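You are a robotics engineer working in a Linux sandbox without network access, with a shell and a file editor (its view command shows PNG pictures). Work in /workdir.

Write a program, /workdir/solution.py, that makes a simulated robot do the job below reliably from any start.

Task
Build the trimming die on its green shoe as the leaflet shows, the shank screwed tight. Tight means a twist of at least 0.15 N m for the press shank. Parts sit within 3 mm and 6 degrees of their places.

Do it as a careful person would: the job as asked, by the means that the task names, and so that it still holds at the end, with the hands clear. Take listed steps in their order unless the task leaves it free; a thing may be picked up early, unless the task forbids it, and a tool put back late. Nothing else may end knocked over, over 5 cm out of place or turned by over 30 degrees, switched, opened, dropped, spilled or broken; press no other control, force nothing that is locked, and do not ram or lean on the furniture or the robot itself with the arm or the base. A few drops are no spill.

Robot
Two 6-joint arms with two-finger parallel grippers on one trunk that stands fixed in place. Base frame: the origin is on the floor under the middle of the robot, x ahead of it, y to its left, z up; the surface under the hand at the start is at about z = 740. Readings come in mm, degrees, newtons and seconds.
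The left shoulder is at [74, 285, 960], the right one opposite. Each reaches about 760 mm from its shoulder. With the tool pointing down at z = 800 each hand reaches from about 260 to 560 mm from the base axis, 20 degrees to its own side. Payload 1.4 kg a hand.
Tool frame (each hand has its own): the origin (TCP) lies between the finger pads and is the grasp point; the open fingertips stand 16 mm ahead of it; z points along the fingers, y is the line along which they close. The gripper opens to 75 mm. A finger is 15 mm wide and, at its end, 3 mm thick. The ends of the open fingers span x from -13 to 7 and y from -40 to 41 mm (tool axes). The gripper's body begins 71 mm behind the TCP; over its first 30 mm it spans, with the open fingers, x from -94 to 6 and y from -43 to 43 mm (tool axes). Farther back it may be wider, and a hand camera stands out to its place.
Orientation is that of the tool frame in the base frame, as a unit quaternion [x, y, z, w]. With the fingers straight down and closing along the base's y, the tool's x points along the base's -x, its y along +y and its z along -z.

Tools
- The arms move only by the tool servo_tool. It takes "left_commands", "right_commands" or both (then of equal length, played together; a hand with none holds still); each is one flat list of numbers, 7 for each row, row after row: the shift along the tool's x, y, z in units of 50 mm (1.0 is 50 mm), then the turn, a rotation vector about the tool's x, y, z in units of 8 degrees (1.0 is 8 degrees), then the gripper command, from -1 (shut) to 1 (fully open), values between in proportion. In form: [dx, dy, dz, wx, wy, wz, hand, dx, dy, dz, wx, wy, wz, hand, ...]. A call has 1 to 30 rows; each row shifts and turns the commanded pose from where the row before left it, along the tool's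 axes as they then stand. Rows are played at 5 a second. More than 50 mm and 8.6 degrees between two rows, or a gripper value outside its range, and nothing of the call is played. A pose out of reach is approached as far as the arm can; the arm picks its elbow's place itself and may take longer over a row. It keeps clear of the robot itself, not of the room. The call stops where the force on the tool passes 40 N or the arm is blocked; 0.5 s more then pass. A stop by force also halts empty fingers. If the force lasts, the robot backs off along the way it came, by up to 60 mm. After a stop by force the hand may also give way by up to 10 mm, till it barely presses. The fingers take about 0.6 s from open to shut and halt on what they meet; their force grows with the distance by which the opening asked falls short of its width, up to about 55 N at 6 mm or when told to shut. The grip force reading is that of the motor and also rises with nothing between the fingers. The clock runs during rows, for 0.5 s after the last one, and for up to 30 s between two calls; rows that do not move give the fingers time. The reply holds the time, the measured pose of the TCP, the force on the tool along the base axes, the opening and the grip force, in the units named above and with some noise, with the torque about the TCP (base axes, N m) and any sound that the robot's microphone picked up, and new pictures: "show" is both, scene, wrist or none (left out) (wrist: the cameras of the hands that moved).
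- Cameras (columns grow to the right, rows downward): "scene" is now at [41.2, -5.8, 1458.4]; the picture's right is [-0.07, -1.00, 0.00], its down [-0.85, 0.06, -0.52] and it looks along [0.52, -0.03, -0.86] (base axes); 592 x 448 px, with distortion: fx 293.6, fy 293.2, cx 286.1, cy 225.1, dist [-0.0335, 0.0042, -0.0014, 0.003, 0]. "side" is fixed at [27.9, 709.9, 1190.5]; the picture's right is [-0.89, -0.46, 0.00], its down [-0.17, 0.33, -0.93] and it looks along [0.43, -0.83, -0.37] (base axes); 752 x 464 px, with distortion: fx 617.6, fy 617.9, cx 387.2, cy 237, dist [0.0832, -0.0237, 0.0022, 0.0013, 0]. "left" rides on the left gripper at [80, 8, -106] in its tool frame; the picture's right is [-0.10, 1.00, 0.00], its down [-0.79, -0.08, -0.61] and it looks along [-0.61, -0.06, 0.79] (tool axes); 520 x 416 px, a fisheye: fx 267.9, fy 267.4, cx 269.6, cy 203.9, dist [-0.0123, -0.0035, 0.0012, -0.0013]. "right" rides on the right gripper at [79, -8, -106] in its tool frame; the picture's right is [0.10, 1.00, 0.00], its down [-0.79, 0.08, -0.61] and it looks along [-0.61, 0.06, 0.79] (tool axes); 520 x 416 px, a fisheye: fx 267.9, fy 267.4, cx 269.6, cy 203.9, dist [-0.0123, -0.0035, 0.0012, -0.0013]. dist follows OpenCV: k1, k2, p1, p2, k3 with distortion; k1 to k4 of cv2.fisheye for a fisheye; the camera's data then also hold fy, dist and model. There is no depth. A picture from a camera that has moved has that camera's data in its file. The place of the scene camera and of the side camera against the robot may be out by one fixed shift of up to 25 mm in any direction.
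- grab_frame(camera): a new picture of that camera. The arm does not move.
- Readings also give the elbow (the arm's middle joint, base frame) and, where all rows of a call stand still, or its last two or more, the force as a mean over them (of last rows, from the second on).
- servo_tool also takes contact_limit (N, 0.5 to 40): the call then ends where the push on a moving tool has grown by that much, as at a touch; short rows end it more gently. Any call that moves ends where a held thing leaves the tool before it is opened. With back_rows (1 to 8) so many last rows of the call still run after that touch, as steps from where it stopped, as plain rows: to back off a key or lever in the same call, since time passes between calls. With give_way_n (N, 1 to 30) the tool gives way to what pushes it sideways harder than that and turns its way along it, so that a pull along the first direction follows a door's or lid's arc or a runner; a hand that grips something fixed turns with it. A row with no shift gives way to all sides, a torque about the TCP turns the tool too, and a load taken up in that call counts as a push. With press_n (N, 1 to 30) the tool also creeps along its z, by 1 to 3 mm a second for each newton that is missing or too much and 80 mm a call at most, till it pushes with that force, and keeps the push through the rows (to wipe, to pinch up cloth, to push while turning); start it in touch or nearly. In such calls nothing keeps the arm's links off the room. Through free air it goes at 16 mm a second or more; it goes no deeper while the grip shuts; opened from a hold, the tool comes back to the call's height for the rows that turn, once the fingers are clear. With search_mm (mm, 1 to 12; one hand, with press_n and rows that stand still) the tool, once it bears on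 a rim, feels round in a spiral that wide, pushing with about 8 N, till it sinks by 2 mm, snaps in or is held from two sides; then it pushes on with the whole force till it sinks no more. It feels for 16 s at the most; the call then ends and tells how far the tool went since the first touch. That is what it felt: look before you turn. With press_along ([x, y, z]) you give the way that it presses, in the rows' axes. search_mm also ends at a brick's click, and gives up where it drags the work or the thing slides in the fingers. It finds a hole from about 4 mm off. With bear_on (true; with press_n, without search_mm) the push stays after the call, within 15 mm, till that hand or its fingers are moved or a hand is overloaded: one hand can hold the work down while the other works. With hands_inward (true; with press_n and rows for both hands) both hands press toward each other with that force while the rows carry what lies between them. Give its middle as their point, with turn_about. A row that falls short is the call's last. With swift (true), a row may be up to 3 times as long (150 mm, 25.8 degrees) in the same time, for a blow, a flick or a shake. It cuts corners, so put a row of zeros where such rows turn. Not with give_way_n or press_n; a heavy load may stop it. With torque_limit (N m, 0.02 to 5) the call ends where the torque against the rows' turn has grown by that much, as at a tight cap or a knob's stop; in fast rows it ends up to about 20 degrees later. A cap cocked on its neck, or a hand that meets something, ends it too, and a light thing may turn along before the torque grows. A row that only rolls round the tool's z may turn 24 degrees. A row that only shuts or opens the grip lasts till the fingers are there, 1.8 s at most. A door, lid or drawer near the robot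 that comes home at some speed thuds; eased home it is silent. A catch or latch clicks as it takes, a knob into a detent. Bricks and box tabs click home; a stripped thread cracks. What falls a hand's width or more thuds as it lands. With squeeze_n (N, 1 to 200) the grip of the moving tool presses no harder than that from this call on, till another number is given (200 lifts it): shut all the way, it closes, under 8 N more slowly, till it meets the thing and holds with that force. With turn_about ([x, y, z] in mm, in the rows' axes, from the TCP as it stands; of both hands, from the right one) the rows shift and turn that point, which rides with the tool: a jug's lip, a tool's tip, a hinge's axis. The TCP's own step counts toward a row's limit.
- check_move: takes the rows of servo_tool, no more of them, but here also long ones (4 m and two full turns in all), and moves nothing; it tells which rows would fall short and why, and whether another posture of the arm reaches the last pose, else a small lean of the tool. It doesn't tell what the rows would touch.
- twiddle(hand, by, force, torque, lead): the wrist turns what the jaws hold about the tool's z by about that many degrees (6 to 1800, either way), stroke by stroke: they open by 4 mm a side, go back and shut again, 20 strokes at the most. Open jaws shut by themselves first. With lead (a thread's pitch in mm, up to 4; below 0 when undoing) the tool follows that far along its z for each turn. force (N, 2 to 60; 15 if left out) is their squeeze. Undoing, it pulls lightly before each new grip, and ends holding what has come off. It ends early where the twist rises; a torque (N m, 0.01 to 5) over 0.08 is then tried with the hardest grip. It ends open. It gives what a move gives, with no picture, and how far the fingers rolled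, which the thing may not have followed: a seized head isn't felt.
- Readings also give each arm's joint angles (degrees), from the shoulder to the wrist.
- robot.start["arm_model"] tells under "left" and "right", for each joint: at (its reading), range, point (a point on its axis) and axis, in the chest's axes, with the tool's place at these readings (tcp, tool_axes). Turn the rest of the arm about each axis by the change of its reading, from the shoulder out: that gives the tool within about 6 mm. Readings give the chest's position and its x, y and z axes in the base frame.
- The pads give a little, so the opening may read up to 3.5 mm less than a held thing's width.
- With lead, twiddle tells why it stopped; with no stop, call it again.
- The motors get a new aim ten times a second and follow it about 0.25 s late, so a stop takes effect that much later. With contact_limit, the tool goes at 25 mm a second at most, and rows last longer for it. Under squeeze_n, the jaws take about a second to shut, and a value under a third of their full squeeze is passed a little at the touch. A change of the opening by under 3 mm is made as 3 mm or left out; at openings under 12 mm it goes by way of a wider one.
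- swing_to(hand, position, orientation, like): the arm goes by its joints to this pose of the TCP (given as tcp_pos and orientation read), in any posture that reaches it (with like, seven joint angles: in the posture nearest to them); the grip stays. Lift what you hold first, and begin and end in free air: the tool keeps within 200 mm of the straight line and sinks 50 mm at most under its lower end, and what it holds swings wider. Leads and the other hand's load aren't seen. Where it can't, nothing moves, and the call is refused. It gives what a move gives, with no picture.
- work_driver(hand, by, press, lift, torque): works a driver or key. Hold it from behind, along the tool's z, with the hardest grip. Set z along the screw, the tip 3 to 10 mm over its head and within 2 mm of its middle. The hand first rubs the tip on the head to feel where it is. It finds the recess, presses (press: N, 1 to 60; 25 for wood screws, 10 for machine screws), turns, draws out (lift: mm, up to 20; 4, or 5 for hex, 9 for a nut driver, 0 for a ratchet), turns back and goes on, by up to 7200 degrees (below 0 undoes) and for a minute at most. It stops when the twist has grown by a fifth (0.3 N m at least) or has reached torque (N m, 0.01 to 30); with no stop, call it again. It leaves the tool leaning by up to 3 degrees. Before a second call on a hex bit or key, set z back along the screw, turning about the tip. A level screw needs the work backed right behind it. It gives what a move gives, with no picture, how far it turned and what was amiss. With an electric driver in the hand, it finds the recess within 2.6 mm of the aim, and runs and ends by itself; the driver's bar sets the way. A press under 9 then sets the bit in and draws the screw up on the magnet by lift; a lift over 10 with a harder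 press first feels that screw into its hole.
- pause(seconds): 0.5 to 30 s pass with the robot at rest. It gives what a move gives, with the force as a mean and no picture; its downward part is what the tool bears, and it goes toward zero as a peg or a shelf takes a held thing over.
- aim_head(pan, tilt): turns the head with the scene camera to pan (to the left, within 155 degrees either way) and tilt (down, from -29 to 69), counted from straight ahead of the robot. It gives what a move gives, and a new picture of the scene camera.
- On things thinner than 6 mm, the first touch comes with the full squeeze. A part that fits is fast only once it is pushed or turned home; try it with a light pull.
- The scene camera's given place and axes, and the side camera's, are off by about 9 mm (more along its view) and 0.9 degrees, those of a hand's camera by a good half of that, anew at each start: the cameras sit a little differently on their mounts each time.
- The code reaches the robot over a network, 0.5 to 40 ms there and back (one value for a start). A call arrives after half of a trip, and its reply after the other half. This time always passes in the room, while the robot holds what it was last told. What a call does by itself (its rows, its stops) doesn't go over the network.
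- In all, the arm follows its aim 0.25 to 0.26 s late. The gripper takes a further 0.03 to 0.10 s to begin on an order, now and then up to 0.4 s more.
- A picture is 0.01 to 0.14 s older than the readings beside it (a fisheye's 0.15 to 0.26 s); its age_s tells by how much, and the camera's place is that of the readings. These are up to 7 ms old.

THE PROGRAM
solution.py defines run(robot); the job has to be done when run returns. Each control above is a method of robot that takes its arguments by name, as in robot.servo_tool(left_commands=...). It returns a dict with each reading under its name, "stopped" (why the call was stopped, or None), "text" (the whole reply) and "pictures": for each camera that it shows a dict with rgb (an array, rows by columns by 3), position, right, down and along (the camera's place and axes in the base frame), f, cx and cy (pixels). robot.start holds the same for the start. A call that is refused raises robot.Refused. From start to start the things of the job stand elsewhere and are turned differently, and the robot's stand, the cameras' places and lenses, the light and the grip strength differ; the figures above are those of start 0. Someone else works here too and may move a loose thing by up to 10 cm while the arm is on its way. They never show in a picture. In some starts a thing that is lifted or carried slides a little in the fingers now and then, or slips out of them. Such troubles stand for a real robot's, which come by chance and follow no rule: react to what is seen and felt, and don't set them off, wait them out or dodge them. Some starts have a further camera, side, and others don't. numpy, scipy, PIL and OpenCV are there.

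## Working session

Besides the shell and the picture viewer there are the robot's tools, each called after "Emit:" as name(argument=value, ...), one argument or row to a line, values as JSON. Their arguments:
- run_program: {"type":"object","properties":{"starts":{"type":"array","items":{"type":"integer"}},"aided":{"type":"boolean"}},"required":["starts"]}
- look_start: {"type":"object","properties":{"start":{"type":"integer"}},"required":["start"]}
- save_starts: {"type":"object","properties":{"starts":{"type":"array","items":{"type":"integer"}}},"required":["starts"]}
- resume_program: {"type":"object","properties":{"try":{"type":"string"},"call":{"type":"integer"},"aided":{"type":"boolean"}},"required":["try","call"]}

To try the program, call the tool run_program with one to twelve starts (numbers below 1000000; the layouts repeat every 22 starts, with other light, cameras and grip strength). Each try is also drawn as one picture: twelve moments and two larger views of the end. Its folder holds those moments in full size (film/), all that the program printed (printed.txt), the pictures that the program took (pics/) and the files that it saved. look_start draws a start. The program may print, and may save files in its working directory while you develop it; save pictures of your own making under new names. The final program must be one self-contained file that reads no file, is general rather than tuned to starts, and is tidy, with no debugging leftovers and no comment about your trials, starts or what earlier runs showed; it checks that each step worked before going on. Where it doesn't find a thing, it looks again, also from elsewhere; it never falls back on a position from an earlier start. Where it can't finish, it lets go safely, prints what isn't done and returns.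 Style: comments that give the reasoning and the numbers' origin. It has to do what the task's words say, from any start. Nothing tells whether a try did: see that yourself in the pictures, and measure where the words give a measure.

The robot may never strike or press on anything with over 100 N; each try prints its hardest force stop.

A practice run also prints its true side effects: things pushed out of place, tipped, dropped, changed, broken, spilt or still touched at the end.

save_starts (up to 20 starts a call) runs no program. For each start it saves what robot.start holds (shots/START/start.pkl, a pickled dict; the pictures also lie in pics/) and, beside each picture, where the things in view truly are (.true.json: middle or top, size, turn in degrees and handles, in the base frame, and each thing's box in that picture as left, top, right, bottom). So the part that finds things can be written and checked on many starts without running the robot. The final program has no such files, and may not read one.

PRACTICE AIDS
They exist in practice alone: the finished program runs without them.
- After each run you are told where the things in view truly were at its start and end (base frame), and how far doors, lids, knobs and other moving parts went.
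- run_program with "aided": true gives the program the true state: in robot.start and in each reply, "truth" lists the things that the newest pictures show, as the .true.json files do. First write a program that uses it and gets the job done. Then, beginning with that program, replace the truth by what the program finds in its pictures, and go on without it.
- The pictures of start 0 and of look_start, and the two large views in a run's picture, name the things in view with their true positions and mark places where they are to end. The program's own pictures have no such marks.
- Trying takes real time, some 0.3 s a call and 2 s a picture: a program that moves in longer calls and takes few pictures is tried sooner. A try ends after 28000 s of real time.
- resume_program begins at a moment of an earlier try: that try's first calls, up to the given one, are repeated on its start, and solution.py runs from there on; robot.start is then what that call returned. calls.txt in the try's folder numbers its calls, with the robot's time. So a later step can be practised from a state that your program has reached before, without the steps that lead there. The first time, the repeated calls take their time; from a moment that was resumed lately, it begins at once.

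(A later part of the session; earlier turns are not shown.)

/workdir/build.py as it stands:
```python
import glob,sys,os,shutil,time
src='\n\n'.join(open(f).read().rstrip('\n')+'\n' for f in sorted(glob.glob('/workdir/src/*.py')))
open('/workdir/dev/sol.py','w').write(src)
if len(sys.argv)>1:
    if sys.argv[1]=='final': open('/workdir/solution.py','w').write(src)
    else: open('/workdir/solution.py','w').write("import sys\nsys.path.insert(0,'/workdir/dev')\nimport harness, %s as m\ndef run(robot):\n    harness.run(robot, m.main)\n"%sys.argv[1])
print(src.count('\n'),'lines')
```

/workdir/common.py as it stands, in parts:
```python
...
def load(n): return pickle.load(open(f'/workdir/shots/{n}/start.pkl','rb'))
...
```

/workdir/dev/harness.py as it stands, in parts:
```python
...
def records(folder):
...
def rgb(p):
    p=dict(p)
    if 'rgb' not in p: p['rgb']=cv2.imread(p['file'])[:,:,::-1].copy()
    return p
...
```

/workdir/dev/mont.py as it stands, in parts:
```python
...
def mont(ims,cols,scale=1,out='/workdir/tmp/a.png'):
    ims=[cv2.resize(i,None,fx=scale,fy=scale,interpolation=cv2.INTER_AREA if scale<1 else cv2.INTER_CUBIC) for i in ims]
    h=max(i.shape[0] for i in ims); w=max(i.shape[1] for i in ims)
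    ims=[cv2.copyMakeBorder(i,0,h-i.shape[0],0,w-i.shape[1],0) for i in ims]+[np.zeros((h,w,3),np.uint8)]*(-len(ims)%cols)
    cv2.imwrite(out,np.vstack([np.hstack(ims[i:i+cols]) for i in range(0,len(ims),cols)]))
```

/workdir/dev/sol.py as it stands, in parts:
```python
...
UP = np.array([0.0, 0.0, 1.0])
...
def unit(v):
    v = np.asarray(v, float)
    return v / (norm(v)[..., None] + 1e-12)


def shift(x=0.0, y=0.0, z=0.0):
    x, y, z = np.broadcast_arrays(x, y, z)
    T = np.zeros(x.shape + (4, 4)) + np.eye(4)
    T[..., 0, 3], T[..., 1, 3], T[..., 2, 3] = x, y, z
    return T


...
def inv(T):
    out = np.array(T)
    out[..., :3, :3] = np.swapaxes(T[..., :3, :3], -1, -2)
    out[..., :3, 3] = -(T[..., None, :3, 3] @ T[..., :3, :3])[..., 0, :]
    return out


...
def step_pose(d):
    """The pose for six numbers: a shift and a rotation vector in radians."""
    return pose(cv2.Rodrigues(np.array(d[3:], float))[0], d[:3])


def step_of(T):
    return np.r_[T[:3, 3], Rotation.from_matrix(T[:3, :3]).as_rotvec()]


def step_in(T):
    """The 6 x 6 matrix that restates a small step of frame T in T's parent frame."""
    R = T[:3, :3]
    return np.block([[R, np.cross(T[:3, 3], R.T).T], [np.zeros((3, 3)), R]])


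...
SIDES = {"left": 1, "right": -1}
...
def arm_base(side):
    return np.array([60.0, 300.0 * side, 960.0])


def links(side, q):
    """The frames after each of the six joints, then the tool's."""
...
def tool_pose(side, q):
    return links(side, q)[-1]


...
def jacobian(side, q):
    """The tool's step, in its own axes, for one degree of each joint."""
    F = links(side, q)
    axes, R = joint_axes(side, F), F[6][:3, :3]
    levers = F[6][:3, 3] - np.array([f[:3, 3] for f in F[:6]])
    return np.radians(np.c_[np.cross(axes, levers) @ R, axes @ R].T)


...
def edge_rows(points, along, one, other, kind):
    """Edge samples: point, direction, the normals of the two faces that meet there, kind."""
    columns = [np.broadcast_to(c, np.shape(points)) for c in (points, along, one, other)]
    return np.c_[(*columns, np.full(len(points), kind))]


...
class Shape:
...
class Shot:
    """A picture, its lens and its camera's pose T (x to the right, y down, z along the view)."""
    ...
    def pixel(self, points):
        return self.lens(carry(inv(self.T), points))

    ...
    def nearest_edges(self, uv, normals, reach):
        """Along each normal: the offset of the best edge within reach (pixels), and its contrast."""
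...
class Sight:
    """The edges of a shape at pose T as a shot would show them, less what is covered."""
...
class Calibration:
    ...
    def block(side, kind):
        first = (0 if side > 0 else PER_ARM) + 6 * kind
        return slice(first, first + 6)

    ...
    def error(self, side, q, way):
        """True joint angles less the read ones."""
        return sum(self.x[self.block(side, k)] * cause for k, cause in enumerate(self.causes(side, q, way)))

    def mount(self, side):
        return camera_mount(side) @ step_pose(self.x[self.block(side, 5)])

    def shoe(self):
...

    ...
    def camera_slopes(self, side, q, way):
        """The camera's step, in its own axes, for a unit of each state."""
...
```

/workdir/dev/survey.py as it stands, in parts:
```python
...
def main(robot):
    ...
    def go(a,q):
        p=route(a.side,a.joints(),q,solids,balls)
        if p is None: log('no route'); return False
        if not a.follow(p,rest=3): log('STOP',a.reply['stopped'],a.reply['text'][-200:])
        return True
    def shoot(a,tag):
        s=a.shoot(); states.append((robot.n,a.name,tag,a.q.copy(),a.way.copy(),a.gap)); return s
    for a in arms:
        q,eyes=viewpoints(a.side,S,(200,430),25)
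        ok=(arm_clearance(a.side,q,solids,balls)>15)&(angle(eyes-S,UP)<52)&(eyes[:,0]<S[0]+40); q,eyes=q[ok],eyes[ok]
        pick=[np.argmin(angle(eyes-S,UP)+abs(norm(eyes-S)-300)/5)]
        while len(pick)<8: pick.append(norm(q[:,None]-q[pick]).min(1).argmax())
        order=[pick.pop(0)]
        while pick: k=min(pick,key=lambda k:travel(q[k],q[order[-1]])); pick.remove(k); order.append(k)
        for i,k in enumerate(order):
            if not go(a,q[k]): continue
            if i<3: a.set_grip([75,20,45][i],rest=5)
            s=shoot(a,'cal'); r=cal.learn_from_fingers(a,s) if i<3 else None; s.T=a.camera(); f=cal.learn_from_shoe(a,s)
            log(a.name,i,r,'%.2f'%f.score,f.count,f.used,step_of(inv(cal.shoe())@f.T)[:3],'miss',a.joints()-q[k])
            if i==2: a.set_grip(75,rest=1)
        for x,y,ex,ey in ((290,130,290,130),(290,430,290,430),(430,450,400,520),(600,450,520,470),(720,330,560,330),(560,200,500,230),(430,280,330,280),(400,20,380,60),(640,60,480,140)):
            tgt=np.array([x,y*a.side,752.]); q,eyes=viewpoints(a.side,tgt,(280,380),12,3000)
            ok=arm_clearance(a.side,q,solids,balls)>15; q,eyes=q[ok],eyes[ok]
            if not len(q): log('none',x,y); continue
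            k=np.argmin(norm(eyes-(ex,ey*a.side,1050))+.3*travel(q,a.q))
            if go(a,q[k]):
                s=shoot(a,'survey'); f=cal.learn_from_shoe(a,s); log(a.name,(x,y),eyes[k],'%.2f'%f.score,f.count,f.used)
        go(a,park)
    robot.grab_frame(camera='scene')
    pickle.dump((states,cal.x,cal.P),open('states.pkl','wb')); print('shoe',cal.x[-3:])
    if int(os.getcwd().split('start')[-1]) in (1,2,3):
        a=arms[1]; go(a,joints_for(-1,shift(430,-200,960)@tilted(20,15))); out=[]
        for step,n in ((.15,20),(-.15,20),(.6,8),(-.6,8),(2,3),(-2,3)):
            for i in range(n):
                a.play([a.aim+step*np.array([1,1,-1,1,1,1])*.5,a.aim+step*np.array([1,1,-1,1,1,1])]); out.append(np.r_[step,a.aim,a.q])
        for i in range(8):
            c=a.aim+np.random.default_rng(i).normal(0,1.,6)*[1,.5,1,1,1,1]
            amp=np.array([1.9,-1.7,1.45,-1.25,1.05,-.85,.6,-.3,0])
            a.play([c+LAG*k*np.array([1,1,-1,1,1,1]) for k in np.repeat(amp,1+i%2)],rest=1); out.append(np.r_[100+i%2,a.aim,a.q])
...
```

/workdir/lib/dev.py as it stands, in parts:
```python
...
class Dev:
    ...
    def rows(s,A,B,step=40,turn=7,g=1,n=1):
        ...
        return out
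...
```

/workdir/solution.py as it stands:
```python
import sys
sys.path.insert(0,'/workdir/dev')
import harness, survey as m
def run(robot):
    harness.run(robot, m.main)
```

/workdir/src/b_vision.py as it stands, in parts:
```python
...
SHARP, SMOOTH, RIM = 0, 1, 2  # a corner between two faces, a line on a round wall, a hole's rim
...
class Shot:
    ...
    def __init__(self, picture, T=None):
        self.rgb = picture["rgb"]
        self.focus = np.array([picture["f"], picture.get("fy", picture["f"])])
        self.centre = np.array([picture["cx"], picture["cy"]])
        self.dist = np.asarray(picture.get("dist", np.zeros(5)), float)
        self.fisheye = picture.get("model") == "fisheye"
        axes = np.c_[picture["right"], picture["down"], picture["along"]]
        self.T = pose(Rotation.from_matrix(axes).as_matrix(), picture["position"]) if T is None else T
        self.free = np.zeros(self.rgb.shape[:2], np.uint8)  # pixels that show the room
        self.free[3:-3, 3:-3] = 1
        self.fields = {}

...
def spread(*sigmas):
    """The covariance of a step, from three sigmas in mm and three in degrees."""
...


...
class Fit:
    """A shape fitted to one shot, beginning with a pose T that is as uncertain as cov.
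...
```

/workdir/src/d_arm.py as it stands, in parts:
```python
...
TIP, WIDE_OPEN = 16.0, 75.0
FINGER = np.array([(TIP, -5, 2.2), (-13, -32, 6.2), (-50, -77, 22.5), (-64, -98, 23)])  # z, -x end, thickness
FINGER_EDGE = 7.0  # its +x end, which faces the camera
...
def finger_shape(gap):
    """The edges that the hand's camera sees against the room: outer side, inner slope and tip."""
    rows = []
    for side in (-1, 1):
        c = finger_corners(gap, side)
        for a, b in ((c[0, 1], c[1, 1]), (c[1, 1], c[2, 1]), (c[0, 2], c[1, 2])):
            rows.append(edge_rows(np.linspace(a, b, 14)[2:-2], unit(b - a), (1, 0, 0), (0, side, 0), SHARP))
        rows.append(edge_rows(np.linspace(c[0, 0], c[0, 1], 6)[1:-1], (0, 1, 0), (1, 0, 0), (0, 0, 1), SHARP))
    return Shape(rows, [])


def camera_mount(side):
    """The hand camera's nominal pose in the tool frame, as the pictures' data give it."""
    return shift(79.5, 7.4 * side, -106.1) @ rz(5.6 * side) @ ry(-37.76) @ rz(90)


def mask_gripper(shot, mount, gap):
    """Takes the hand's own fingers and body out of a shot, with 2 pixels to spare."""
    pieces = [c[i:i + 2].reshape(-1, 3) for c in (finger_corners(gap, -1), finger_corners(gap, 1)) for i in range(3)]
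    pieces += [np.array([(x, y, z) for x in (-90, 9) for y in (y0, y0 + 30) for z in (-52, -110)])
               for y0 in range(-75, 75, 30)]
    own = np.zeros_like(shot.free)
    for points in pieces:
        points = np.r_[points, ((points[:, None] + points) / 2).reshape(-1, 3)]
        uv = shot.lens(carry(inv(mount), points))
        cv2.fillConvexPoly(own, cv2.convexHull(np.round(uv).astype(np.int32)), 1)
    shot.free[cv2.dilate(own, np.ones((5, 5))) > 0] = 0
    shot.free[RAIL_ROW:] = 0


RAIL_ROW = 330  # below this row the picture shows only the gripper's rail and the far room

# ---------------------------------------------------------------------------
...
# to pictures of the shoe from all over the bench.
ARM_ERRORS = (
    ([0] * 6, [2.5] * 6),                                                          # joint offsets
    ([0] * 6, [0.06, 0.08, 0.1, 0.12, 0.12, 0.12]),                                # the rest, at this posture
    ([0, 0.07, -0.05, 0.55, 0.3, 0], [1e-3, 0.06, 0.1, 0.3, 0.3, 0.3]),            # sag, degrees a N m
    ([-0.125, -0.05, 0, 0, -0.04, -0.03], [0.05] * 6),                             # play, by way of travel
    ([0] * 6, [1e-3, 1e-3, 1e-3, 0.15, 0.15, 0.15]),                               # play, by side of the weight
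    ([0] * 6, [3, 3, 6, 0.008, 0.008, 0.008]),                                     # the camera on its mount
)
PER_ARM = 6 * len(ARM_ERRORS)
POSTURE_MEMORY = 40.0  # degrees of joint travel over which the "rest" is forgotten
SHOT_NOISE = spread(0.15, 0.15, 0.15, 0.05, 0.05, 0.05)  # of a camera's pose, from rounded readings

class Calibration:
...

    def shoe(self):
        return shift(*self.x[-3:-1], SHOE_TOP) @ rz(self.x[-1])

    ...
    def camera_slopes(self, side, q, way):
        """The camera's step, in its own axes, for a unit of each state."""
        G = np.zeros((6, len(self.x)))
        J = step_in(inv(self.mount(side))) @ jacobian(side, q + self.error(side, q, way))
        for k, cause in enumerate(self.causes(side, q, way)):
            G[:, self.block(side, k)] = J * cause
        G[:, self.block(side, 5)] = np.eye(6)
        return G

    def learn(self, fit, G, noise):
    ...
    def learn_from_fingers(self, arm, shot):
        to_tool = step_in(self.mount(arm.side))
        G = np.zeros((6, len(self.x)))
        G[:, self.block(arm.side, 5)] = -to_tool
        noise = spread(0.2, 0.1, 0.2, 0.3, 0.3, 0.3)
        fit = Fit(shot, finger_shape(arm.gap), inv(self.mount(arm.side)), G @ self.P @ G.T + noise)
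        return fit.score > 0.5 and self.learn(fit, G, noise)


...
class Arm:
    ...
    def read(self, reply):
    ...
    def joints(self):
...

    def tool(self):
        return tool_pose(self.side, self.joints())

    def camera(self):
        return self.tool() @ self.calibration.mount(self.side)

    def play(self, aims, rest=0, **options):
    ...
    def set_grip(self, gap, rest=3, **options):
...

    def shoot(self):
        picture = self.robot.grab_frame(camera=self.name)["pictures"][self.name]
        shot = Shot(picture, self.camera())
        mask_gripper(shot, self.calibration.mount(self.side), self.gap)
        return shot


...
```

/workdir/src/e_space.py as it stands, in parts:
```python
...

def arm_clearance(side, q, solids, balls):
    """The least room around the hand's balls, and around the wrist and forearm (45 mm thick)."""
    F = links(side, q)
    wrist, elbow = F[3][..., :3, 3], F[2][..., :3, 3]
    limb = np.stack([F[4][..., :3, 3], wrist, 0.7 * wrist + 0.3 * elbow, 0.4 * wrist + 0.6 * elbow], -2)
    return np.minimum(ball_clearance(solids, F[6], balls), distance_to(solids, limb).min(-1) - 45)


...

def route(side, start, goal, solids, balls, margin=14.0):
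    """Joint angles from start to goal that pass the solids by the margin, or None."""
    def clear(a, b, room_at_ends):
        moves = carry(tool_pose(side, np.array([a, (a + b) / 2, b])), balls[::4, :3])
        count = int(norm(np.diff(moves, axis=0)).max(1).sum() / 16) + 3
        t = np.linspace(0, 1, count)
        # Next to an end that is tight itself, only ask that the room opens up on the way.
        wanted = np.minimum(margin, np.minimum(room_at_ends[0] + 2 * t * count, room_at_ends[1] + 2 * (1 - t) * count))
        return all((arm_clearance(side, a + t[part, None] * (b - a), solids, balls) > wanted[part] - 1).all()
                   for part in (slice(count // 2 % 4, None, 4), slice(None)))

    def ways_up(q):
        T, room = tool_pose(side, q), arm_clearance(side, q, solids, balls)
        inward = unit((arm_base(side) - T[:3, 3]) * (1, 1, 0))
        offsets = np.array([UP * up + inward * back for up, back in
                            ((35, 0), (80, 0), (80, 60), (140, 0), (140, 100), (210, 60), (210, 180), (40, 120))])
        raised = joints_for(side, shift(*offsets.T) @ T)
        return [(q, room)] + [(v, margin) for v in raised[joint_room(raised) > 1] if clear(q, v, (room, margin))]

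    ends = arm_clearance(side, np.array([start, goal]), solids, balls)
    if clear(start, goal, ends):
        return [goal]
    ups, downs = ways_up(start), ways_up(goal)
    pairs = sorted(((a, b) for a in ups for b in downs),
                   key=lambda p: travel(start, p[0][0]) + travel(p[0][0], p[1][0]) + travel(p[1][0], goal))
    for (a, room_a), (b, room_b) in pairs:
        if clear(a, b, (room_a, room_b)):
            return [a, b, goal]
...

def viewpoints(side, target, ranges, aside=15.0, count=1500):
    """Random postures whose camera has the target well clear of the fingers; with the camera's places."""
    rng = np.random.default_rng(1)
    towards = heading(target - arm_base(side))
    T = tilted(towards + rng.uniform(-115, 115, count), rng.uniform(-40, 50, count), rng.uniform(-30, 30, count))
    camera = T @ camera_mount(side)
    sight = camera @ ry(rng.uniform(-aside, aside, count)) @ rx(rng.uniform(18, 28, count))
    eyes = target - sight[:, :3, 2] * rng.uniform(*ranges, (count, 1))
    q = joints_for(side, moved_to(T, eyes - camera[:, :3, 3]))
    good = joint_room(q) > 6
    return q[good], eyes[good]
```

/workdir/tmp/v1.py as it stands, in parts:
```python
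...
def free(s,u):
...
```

```bash
cd /workdir; cat > tmp/c3.py <<'E'
import sys; sys.path[:0]=['/workdir','/workdir/dev']
from harness import *; from sol import *
out=pickle.load(open('tmp/recs.pkl','rb'))
# extra: step of the camera in own axes per parameter, first order
def extra(mode,s,q,C):
    F=links(s,q); cols=[]; sig=[]; Rc=C[:3,:3]
    def tr(v,sg): cols.append(np.r_[Rc.T@v,0,0,0]); sig.append(sg)
    def ro(Fk,sg):
        M=step_in(inv(C)@Fk)
        for i in (3,4,5): cols.append(M[:,i]*np.pi/180); sig.append(sg)
    if 'base' in mode:
        for v in np.eye(3): tr(v,10)
    if 'tilt' in mode: ro(shift(*arm_base(s)),.5)
    for k in range(5):
        if 'L%d'%k in mode:
            for v in F[k][:3,:3].T: tr(v,10)
    if 'gain' in mode:
        J=step_in(inv(C)@F[6])@jacobian(s,q)
        for j in range(6): cols.append(J[:,j]*(q[j]-[20,30,80,60,90,0][j])); sig.append(.02)
    if 'mrot' in mode: ro(F[6],3)
    if 'mtr' in mode:
        for v in F[6][:3,:3].T: tr(v,10)
    return np.array(cols).reshape(-1,6).T,np.array(sig)
def solve(R,x0,tr,mode):
    cal=Calibration(); m=cal.x.copy(); m[-3:]=tr; sig=np.sqrt(np.diag(cal.P)); sig[-3:]=(.3,.3,.3)
    rest=np.diag(ARM_ERRORS[1][1])**2
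    for s in(1,-1): sig[cal.block(s,1)]=1e-4
    cal.x=x0.copy(); se=extra(mode,1,R[0]['q'],np.eye(4))[1]; ne=len(se); e=np.zeros(2*ne); sig=np.r_[sig,se,se]; m=np.r_[m,e]; n0=len(cal.x)
    for it in range(4):
        H=np.diag(sig**-2.); b=(m-np.r_[cal.x,e])/sig**2; chi=[]
        for r in R:
            s=r['side']; qq=r['q']+cal.error(s,r['q'],r['way']); C=tool_pose(s,qq)@cal.mount(s); E=np.zeros((6,2*ne)); E[:,(0 if s>0 else ne):][:,:ne]=extra(mode,s,qq,C)[0]; C=C@step_pose(E@e); M=step_in(inv(cal.shoe())@C)
            G=-M@cal.camera_slopes(s,r['q'],r['way']); G[:2,-3:-1],G[5,-1]=cal.shoe()[:2,:2].T,np.pi/180
            Gr=G[:,cal.block(s,1)]; N=M@SHOT_NOISE@M.T+Gr@rest@Gr.T; G=np.c_[G,-M@E]
            d=step_of(inv(r['rel'])@inv(C)@cal.shoe()); A=r['rows']; W=np.linalg.inv(np.eye(6)+A@N@A.T); y=r['values']-A@d; r['d']=d
            H+=(A@G).T@W@(A@G); b+=(A@G).T@W@y; chi.append(y@W@y)
        dx=np.linalg.solve(H,b); cal.x+=dx[:n0]; e+=dx[n0:]
    return cal,e,sum(chi),(((np.r_[cal.x,e]-m)/sig)**2).sum(),np.linalg.slogdet(H*sig[:,None]*sig)[1]
if __name__=='__main__':
  for mode in ('','base','base tilt','L0','L1','L2','L3','L4','gain','mrot','mtr','mrot mtr'):
    res=[solve(R,x,tr,mode) for n,(R,x,tr,d) in out.items()]; print('%-10s'%mode,np.array([r[2]+r[3] for r in res]).round(),'evidence %.0f'%sum(sum(r[2:]) for r in res))
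    if mode in sys.argv[1:]:
        for r in res: print('     ',r[1],r[0].x[:6],r[0].x[PER_ARM:PER_ARM+6])
E
python3 tmp/c3.py base
```

```text
           [279. 168. 253. 159. 293. 150. 137.] evidence 2547
base       [ 81. 117. 122. 122. 100. 105.  92.] evidence 1996
      [11.74  0.07  0.5  -9.21 -1.87  3.73] [-0.63  0.21  0.06  2.92 -0.59  1.78] [-0.37 -0.17 -0.04 -1.96 -1.23  0.44]
      [-8.82  2.61  3.29 -2.81  1.94  5.7 ] [ 0.53 -0.52  0.53 -2.49  1.31  2.43] [-0.41 -0.05  0.47  0.39  0.29  3.08]
      [ 6.53  0.22  1.77  8.67  3.42 -0.  ] [ 0.18 -0.31  0.46  0.55  0.94  1.14] [-0.98  0.72 -0.5   3.14 -0.98 -2.26]
      [ 0.91 -0.89  5.04  6.1  -1.2  -2.91] [-0.03 -0.35  0.39 -0.02  0.04 -3.17] [-0.36  0.65 -0.98  2.67 -0.42  1.29]
      [11.82  0.16  3.12 -8.99 -0.21  5.05] [-0.6   0.2   0.05  2.63 -1.01  0.04] [ 0.73  0.03  0.11 -2.44  2.5   1.58]
      [ 1.4  -5.25  0.52 -5.1  -2.95  7.41] [ 0.62 -0.84  0.35  0.28  2.31 -4.9 ] [-0.56  0.61 -0.43 -0.78 -1.29 -0.72]
      [ 1.66  1.66  4.87  5.37 -0.01  1.18] [-1.34  0.21  0.15  0.75 -3.73 -2.3 ] [-0.13 -0.39  0.97  0.12 -0.54 -3.08]
base tilt  [56. 87. 54. 66. 61. 69. 64.] evidence 1774
L0         [212. 139. 209. 138. 192. 143. 113.] evidence 2416
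L1         [262. 153. 233. 140. 268. 141. 123.] evidence 2580
L2         [229. 147. 233. 148. 257. 148. 127.] evidence 2537
L3         [238. 135. 218. 146. 242. 141. 125.] evidence 2529
L4         [236. 130. 224. 136. 245. 131. 123.] evidence 2489
gain       [221. 148. 218. 142. 222. 124. 122.] evidence 2611
mrot       [276. 161. 252. 158. 290. 149. 135.] evidence 2650
mtr        [276. 163. 249. 156. 291. 145. 132.] evidence 2604
mrot mtr   [273. 158. 246. 154. 289. 143. 129.] evidence 2702
```

```bash
cd /workdir; cat > tmp/c4.py <<'E'
import sys; sys.path[:0]=['/workdir','/workdir/tmp']
from c3 import *; import c3, sol
res=[solve(R,x,tr,'base tilt') for n,(R,x,tr,d) in out.items()]
for r in res:
    for i,s in enumerate((1,-1)):
        c=r[0]; print('base',r[1][6*i:6*i+6],'off',c.x[c.block(s,0)],'sag',c.x[c.block(s,2)][1:5],'play',c.x[c.block(s,3)],'flop',c.x[c.block(s,4)][3:5],'m',c.x[c.block(s,5)]*[1,1,1,57,57,57])
for mode in ('base tilt gain','base tilt L1','base tilt L2','base tilt L3','base tilt L4','base tilt mrot'):
    res=[solve(R,x,tr,mode) for n,(R,x,tr,d) in out.items()]; print('%-10s'%mode,np.array([r[2]+r[3] for r in res]).round(),'evidence %.0f'%sum(sum(r[2:]) for r in res))
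E
python3 tmp/c4.py
```

```text
base [11.5   1.06  0.89  0.33 -0.39  0.02] off [-0.52  0.32 -0.    2.92 -0.82  1.97] sag [ 0.03 -0.01  0.36  0.39] play [-0.15 -0.04  0.01  0.01 -0.06 -0.01] flop [0.03 0.04] m [-2.24  1.33  5.25  0.22 -0.07  0.  ]
base [-8.95 -2.46  4.04 -0.43  0.02 -0.01] off [-0.31 -0.45  0.03 -2.01 -1.44  0.57] sag [ 0.05 -0.05  0.54  0.37] play [-0.14 -0.04  0.   -0.01 -0.04 -0.04] flop [0.   0.11] m [-0.3   1.08  3.86 -0.3   0.54  0.45]
base [-8.83  4.04  3.66  0.21 -0.82 -0.02] off [ 0.62  0.26  0.42 -2.61  0.97  2.68] sag [ 0.06 -0.05  0.31  0.23] play [-0.15 -0.03  0.    0.01 -0.02 -0.03] flop [0.05 0.04] m [ 2.84 -0.86  4.92 -0.63 -0.01 -0.3 ]
base [-2.58  0.94  5.57 -0.36 -0.37 -0.01] off [-0.33  0.15  0.33  0.34 -0.    3.28] sag [ 0.04 -0.08  0.58  0.44] play [-0.13 -0.06 -0.01  0.   -0.05 -0.  ] flop [0.05 0.05] m [-2.52  1.98 -6.46  0.06 -0.17  0.17]
base [ 6.28  2.12  1.6   0.32 -0.7  -0.02] off [0.43 0.1  0.49 0.58 0.69 1.5 ] sag [ 0.06 -0.03  0.47  0.34] play [-0.16 -0.02  0.    0.   -0.04 -0.03] flop [0.04 0.08] m [-0.95  0.53  8.1   0.4  -0.23 -0.18]
base [ 8.7   2.55  1.61 -0.53 -0.6  -0.03] off [-0.83  0.72 -0.37  2.88 -1.3  -1.96] sag [ 0.05 -0.03  0.59  0.34] play [-0.13 -0.04  0.01  0.02 -0.05 -0.04] flop [0.03 0.03] m [ -2.61   4.05 -10.31   0.19  -0.09   0.02]
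base [ 1.   -0.81  5.08  0.19 -0.05  0.  ] off [-0.02 -0.45  0.44 -0.06 -0.06 -3.13] sag [ 0.06 -0.03  0.6   0.43] play [-0.13 -0.03  0.01  0.02 -0.06 -0.04] flop [0.03 0.08] m [ 3.78  1.65 -9.05  0.02 -0.06 -0.16]
base [ 5.83 -2.1  -0.84 -0.37 -0.91 -0.01] off [-0.28  1.   -0.61  2.14 -0.77  1.53] sag [ 0.02 -0.01  0.44  0.34] play [-0.15 -0.04  0.01  0.01 -0.03 -0.05] flop [-0.03  0.05] m [ 0.02  1.27 -2.43 -0.17  0.19  0.21]
base [11.8   1.03  2.29  0.44 -0.45  0.02] off [-0.51  0.35  0.06  2.79 -1.3   0.24] sag [ 0.05 -0.01  0.44  0.42] play [-0.16 -0.06  0.    0.   -0.04 -0.03] flop [0.07 0.08] m [-0.13  4.06 -3.33 -0.36 -0.07 -0.05]
base [-8.64 -0.87  4.59  0.06 -0.72  0.03] off [ 0.77  0.45  0.3  -2.41  2.34  1.74] sag [ 0.04 -0.02  0.41  0.29] play [-0.13 -0.03  0.01  0.01 -0.04 -0.01] flop [0.02 0.05] m [-3.57 -3.67  4.54 -0.11  0.06  0.35]
base [ 1.2  -4.55  0.75  0.02 -0.37 -0.03] off [ 0.66 -0.46  0.36  0.22  2.24 -4.79] sag [ 0.07 -0.04  0.54  0.32] play [-0.15 -0.05 -0.02 -0.   -0.05 -0.03] flop [-0.    0.01] m [ 5.28 -0.6  -3.22 -0.19  0.22  0.03]
base [-4.63 -3.79  6.37 -0.48 -0.61 -0.02] off [-0.48  0.67 -0.2  -0.83 -1.72 -0.47] sag [ 0.02 -0.02  0.57  0.43] play [-0.17 -0.06 -0.    0.01 -0.05 -0.03] flop [0.05 0.12] m [ 3.3   0.86  5.86 -0.28  0.18 -0.09]
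base [ 1.86  2.27  4.87  0.17 -0.2   0.05] off [-1.25  0.27  0.1   0.73 -3.89 -2.19] sag [ 0.04 -0.03  0.45  0.4 ] play [-0.15 -0.05 -0.    0.01 -0.04 -0.04] flop [0.07 0.09] m [ 2.31  4.44  6.72  0.07 -0.11 -0.12]
base [ 4.78 -0.47  1.07 -0.22 -0.72 -0.  ] off [-0.09  0.06  0.84  0.01 -0.71 -2.96] sag [ 0.04 -0.02  0.41  0.37] play [-0.17 -0.05 -0.   -0.01 -0.02 -0.02] flop [0.03 0.06] m [-1.34 -0.68 -6.32 -0.15 -0.1  -0.11]
base tilt gain [51. 82. 47. 62. 56. 60. 60.] evidence 2024
base tilt L1 [54. 84. 50. 60. 59. 64. 62.] evidence 1886
base tilt L2 [52. 83. 53. 62. 59. 64. 61.] evidence 1884
base tilt L3 [50. 81. 51. 61. 59. 65. 62.] evidence 1910
base tilt L4 [54. 82. 47. 62. 55. 67. 62.] evidence 1889
base tilt mrot [53. 81. 52. 65. 59. 67. 62.] evidence 1878
```

```bash
cd /workdir; python3 - <<'E'
s=open('src/d_arm.py').read()
old=s[s.index("ARM_ERRORS = ("):s.index("PER_ARM =")]
s=s.replace(old,'''ARM_ERRORS = (
    ([0] * 6, [0.9, 0.7, 0.7, 2.5, 2.5, 2.8]),                                     # joint offsets
    ([0] * 6, [0.04, 0.04, 0.05, 0.07, 0.07, 0.07]),                               # the rest, at this posture
    ([0, 0.045, -0.03, 0.48, 0.37, 0], [0.001, 0.03, 0.04, 0.15, 0.12, 0.2]),      # sag, degrees a N m
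    ([-0.15, -0.04, 0, 0.01, -0.04, -0.03], [0.03] * 6),                           # play, by way of travel
    ([0, 0, 0, 0.04, 0.07, 0], [0.001, 0.001, 0.001, 0.06, 0.06, 0.06]),           # play, by side of the weight
    ([0] * 6, [3, 3, 6, 0.006, 0.006, 0.006]),                                     # the camera on its mount
    ([0, 0, 3, 0, -0.009, 0], [8, 4, 3, 0.006, 0.006, 0.0001]),                    # the arm on the trunk
)
''')
s=s.replace('''    def shoe(self):''','''    def stand(self, side):
        """Takes the frame in which the arm reads its pose to the room's."""
        return shift(*arm_base(side)) @ step_pose(self.x[self.block(side, 6)]) @ shift(*-arm_base(side))

    def camera(self, side, q, way):
        return self.stand(side) @ tool_pose(side, q + self.error(side, q, way)) @ self.mount(side)

    def shoe(self):''')
s=s.replace('''        G[:, self.block(side, 5)] = np.eye(6)
''','''        G[:, self.block(side, 5)] = np.eye(6)
        G[:, self.block(side, 6)] = step_in(inv(self.camera(side, q, way)) @ shift(*arm_base(side)))
''')
s=s.replace('''    def tool(self):
        return tool_pose(self.side, self.joints())

    def camera(self):
        return self.tool() @ self.calibration.mount(self.side)
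''','''    def links(self, q):
        stand = self.calibration.stand(self.side)
        return [stand @ F for F in links(self.side, q)]

    def joints_for(self, T):
        return joints_for(self.side, inv(self.calibration.stand(self.side)) @ T)

    def tool(self):
        return self.links(self.joints())[6]

    def camera(self):
        return self.calibration.camera(self.side, self.q, self.way)
''')
s=s.replace('''    shot.free[RAIL_ROW:] = 0


RAIL_ROW = 330  # below this row the picture shows only the gripper's rail and the far room
''','''    rows, columns = np.indices(own.shape)
    shot.free[np.hypot(columns - shot.centre[0], rows - shot.centre[1]) > LENS_CIRCLE * shot.focus[0]] = 0


LENS_CIRCLE = 1.0  # radians from the view's middle to the black corners of a fisheye picture
''')
s=s.replace('''    pieces += [np.array([(x, y, z) for x in (-90, 9) for y in (y0, y0 + 30) for z in (-52, -110)])
               for y0 in range(-75, 75, 30)]''','''    pieces += [np.array([(x, y, z) for x in (-90, 9) for y in (y0, y0 + 25) for z in (-60, -170)])
               for y0 in range(-50, 50, 25)]''')
open('src/d_arm.py','w').write(s)
s=open('src/e_space.py').read()
s=s.replace("def arm_clearance(side, q, solids, balls):","def arm_clearance(arm, q, solids, balls):").replace("F = links(side, q)","F = arm.links(q)")
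s=s.replace("def route(side, start, goal, solids, balls, margin=14.0):\n    \"\"\"Joint angles from start to goal that pass the solids by the margin, or None.\"\"\"","def route(arm, goal, solids, balls, margin=14.0):\n    \"\"\"Joint angles that take the arm to the goal and pass the solids by the margin, or None.\"\"\"")
s=s.replace("tool_pose(side, np.array([a, (a + b) / 2, b]))","arm.links(np.array([a, (a + b) / 2, b]))[6]").replace("arm_clearance(side,","arm_clearance(arm,").replace("tool_pose(side, q), arm","arm.links(q)[6], arm").replace("arm_base(side)","arm_base(arm.side)").replace("joints_for(side, ","arm.joints_for(").replace("    ends = arm_clearance","    start = arm.joints()\n    ends = arm_clearance").replace("def viewpoints(side,","def viewpoints(arm,").replace("camera_mount(side)","arm.calibration.mount(arm.side)")
open('src/e_space.py','w').write(s)
s=open('dev/survey.py').read()
s=s.replace("route(a.side,a.joints(),q","route(a,q").replace("viewpoints(a.side","viewpoints(a").replace("arm_clearance(a.side","arm_clearance(a"); s=s[:s.index("    if int(os.getcwd")]
open('dev/survey.py','w').write(s)
E
python3 build.py; cat > tmp/c2.py <<'E'
import sys; sys.path[:0]=['/workdir','/workdir/dev']
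from harness import *; from sol import *
def solve(R,tr,k1=1,k2=1):
    cal=Calibration(); cal.x[-3:]=tr; m=cal.x.copy(); sig=np.sqrt(np.diag(cal.P)); sig[-3:]=.3
    rest=np.diag(np.multiply(ARM_ERRORS[1][1],k1))**2
    for s in(1,-1): sig[cal.block(s,1)]=1e-4
    for it in range(5):
        H=np.diag(sig**-2.); b=(m-cal.x)/sig**2; chi=[]; ld=0
        for r in R:
            s=r['side']; C=cal.camera(s,r['q'],r['way']); M=step_in(inv(cal.shoe())@C)
            G=-M@cal.camera_slopes(s,r['q'],r['way']); G[:2,-3:-1],G[5,-1]=cal.shoe()[:2,:2].T,np.pi/180
            Gr=G[:,cal.block(s,1)]; N=M@SHOT_NOISE@M.T*k2**2+Gr@rest@Gr.T
            d=step_of(inv(r['rel'])@inv(C)@cal.shoe()); A=r['rows']; W=np.linalg.inv(np.eye(6)+A@N@A.T); y=r['values']-A@d; r['d']=d
            H+=(A@G).T@W@(A@G); b+=(A@G).T@W@y; chi.append(y@W@y); ld-=np.linalg.slogdet(W)[1]
        cal.x+=np.linalg.solve(H,b)
    cal.P=np.linalg.inv(H)
    return cal,np.array(chi),sum(chi)+(((cal.x-m)/sig)**2).sum()+ld+np.linalg.slogdet(H*sig[:,None]*sig)[1]
if __name__=='__main__':
  out=pickle.load(open('tmp/recs.pkl','rb'))
  for k in ((1,1),(.5,1),(1,.5),(.5,.5),(.2,.7)):
    res=[solve(R,tr,*k) for n,(R,x,tr,d) in out.items()]; print(k,np.array([r[1].mean() for r in res]),sum(r[2] for r in res),np.std([r['d'][:3] for v in out.values() for r in v[0]],0))
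  # finger overlay
  from mont import mont; ims=[]
  for (n,(R,x,tr,d)),(cal,_,_) in list(zip(out.items(),res))[:4]:
    L=records(d)
    for k,h,tag,q,way,gap in pickle.load(open(d+'/states.pkl','rb'))[0]:
        if gap<30:
            M=cal.mount(SIDES[h]); sh=Shot(rgb(L[k][2]['pictures'][h]),M); u=Sight(sh,finger_shape(gap),np.eye(4)).uv
            im=cv2.resize((255*(sh.rgb[150:300,190:330,::-1]/255)**.6).astype(np.uint8),None,fx=3,fy=3,interpolation=cv2.INTER_CUBIC)
            for p in u: cv2.circle(im,tuple(np.round((p-(190,150)+.5)*3-.5).astype(int)),1,(0,0,255),-1)
            ims.append(im)
  mont(ims,4)
E
python3 tmp/c2.py
```

```text
909 lines
(1, 1) [2.13 3.27 1.98 2.54 1.95 2.84 2.15] 3376.9162187139736 [0.41 0.39 0.45]
(0.5, 1) [2.62 3.86 2.66 3.13 2.43 3.6  2.7 ] 3261.172997792407 [0.38 0.36 0.43]
(1, 0.5) [2.28 3.4  2.14 2.68 2.07 3.05 2.28] 3343.5926786193677 [0.4  0.39 0.45]
(0.5, 0.5) [3.13 4.25 3.28 3.65 2.83 4.32 3.11] 3246.623863349017 [0.37 0.35 0.43]
(0.2, 0.7) [3.61 4.81 4.01 4.25 3.31 5.05 3.66] 3267.8639427835915 [0.37 0.34 0.43]
```

View /workdir/tmp/a.png

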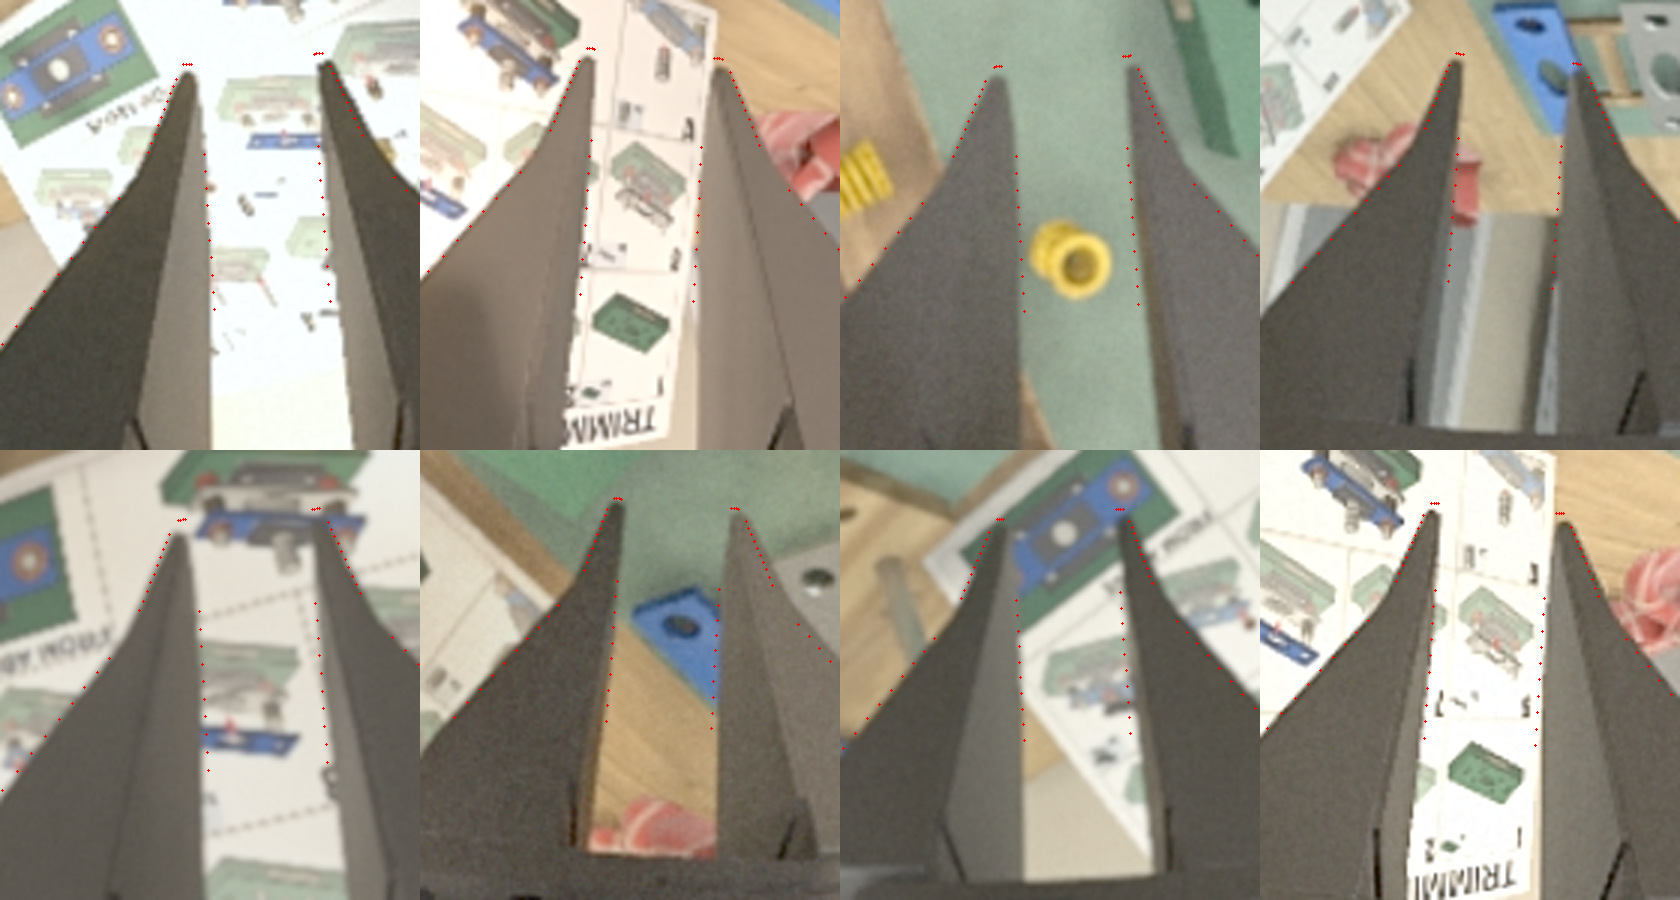

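```bash
cd /workdir; cat > tmp/c5.py <<'E'
import sys; sys.path[:0]=['/workdir','/workdir/tmp']
from c2 import *; import sol
out=pickle.load(open('tmp/recs.pkl','rb')); D=[]
for n,(R,x,tr,d) in out.items():
    cal=solve(R,tr,.6,.7)[0]; L=records(d); S=pickle.load(open(d+'/states.pkl','rb'))[0]
    for h,s in SIDES.items():
        b=cal.block(s,5); D.append([cal.mount(s),cal.P[b,b],[(rgb(L[k][2]['pictures'][h]),gap) for k,hh,tag,q,way,gap in S if hh==h][:4],np.zeros(6)])
def shape(p,gap):
    zt,t0,t1,t2,x0,x1,y0=p; rows=[]
    for s in(-1,1):
        g=gap/2; c=lambda x,t,z:np.array([x,s*(g+t),z])
        for a,b in ((c(7,t0,16),c(7,t1,-13)),(c(7,t1,-13),c(7,t2,-50)),(c(x0,y0,16),c(x1,y0,-13))):
            rows.append(edge_rows(np.linspace(a,b,14)[2:-2],unit(b-a),(1,0,0),(0,s,0),SHARP))
        rows.append(edge_rows(np.linspace(c(7,0,zt),c(7,2.2,zt),6)[1:-1],(0,1,0),(1,0,0),(0,0,1),SHARP))
    return Shape(rows,[])
p=np.array([14.7,2.2,6.2,22.5,-5,-32,0]); p0=p.copy(); sp=np.array([2,1,1,1,.5,3,1.])
for it,reach in enumerate((4,4,3,3,2,2,2)):
    H=np.diag(sp**-2); b=(p0-p)/sp**2; keep=[]; RR=[]
    for e in D:
        M,P,pics,x=e; A=[];B=[];y=[]
        for pic,gap in pics:
            sh=Shot(pic,M@step_pose(x)); si=Sight(sh,shape(p,gap),np.eye(4)); o,c=sh.nearest_edges(si.uv,si.normals,reach); w=np.clip(c/.06,0,1)/(1+(o/.4/reach)**2)/.5
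            A.append(-si.slopes@step_in(sh.T)*w[:,None]); B.append(np.array([((sh.pixel(shape(p+v*.01,gap).edges[:,:3])-si.uv)*si.normals).sum(1)/.01 for v in np.eye(7)]).T*w[:,None]); y.append(o*w); RR.append(o)
        A,B,y=np.vstack(A),np.vstack(B),np.concatenate(y); y=y+A@x; W=np.linalg.inv(np.eye(len(y))+A@P@A.T); H+=B.T@W@B; b+=B.T@W@y; keep.append((A,B,y,W))
    dp=np.linalg.solve(H,b); p+=dp
    for e,(A,B,y,W) in zip(D,keep): e[3]=e[1]@A.T@W@(y-B@dp)
print(p); print(np.median(RR,0).round(1)); print(np.median(np.abs(RR),0).round(1))
print(np.array([e[3] for e in D])*[1,1,1,57,57,57]); print(np.sqrt(np.diag(D[0][1]))*[1,1,1,57,57,57])
E
python3 tmp/c5.py
```

```text
[ 13.86   2.23   7.47  23.1   -4.81 -26.76   0.19]
[ 0.   0.  -0.   0.  -0.  -0.  -0.1 -0.1 -0.1 -0.1  0.  -0.  -0.  -0.  -0.  -0.  -0.  -0.  -0.  -0.   0.1  0.  -0.  -0.  -0.2 -0.1 -0.1  0.1  0.3  0.4 -0.2 -0.1  0.   0.  -0.   0.  -0.  -0.   0.
 -0.  -0.  -0.  -0.  -0.   0.   0.   0.   0.   0.  -0.  -0.   0.   0.  -0.   0.   0.1 -0.1 -0.  -0.2 -0.3 -0.2 -0.   0.2  0.2 -0.1 -0.   0.1  0.1]
[0.1 0.1 0.2 0.1 0.1 0.1 0.1 0.1 0.2 0.2 0.1 0.1 0.1 0.1 0.1 0.1 0.1 0.1 0.1 0.1 0.3 0.2 0.2 0.2 0.3 0.2 0.2 0.2 0.4 0.5 0.2 0.2 0.1 0.2 0.1 0.1 0.1 0.1 0.1 0.1 0.1 0.1 0.1 0.1 0.1 0.1 0.1 0.1 0.1
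 0.1 0.1 0.1 0.1 0.1 0.2 0.1 0.2 0.2 0.3 0.3 0.3 0.2 0.2 0.2 0.3 0.1 0.2 0.2]
[[-1.13 -0.28 -0.52 -0.08  0.28 -0.29]
 [-0.03 -0.68 -0.62 -0.13 -0.02  0.07]
 [-0.73 -1.05  0.57 -0.07  0.14 -0.09]
 [ 0.22 -0.18 -0.76 -0.08 -0.1   0.17]
 [ 0.11 -1.3   0.45 -0.09 -0.09  0.21]
 [-1.06  0.46  0.06  0.06  0.24 -0.24]
 [-0.68 -0.55 -1.22 -0.17  0.04  0.18]
 [-0.2  -0.36 -0.11 -0.06 -0.01  0.07]
 [-0.11 -0.55 -0.97 -0.14 -0.03  0.12]
 [-0.01 -0.52 -0.93 -0.13 -0.05  0.17]
 [-0.34 -0.55 -0.46 -0.1   0.08 -0.04]
 [-1.14  0.52 -1.74 -0.09  0.32 -0.38]
 [-0.72 -0.09 -1.63 -0.15  0.12 -0.06]
 [-1.59 -1.55  0.44 -0.12  0.28 -0.19]]
[0.73 0.51 0.58 0.06 0.2  0.26]
```

```bash
cd /workdir; python3 - <<'E'
s=open('src/d_arm.py').read()
s=s.replace("(-13, -32, 6.2), (-50, -77, 22.5), (-64, -98, 23)]","(-13, -27, 7.5), (-50, -77, 23.1), (-64, -98, 23.1)]")
s=s.replace('''(c[1, 1], c[2, 1]), (c[0, 2], c[1, 2])):''','''(c[1, 1], c[2, 1]), (c[0, 2], 0.2 * c[0, 2] + 0.8 * c[1, 2])):''')
s=s.replace('''        rows.append(edge_rows(np.linspace(c[0, 0], c[0, 1], 6)[1:-1], (0, 1, 0), (1, 0, 0), (0, 0, 1), SHARP))''','''        tip = np.linspace(c[0, 0], c[0, 1], 6)[1:-1] - 2.1 * UP  # its corner is rounded off
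        rows.append(edge_rows(tip, (0, 1, 0), (1, 0, 0), (0, 0, 1), SHARP))''')
s=s.replace("[0.04, 0.04, 0.05, 0.07, 0.07, 0.07]),  ","[0.03, 0.03, 0.04, 0.05, 0.05, 0.05]),  ").replace("spread(0.15, 0.15, 0.15, 0.05, 0.05, 0.05)","spread(0.12, 0.12, 0.12, 0.04, 0.04, 0.04)")
s=s.replace('''        noise = spread(0.2, 0.1, 0.2, 0.3, 0.3, 0.3)
        fit = Fit(shot, finger''','''        noise = spread(0.4, 0.15, 0.4, 0.3, 0.3, 0.3)
        fit = Fit(Shot(shot.picture, np.eye(4)), finger''')
s=s.replace('''        to_tool = step_in(self.mount(arm.side))
''','''        mount = self.mount(arm.side)
''').replace("-to_tool\n","-step_in(mount)\n").replace("inv(self.mount(arm.side)), G","inv(mount), G")
s=s.replace('''        mask_gripper(shot, self.calibration.mount(self.side), self.gap)
''','''        shot.taken = self.side, self.q, self.way
        mask_gripper(shot, self.calibration.mount(self.side), self.gap)
''')
open('src/d_arm.py','w').write(s)
s=open('src/b_vision.py').read()
s=s.replace('self.rgb = picture["rgb"]','self.picture, self.rgb = picture, picture["rgb"]')
open('src/b_vision.py','w').write(s)
s=open('dev/survey.py').read()
s=s.replace("r=cal.learn_from_fingers(a,s) if i<3 else None; s.T=a.camera();","r=cal.learn_from_fingers(a,s) if i<2 else None; s.T=a.camera();").replace("if i<3: a.set_grip([75,20,45][i],rest=5)","if i==1: a.set_grip(20,rest=5)").replace("if i==2: a.set_grip(75","if i==1: a.set_grip(75").replace("if i==1: a.set_grip(75,rest=1)","if i==1: a.grip=1.")
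open('dev/survey.py','w').write(s)
E
python3 build.py survey
```

```text
911 lines
```

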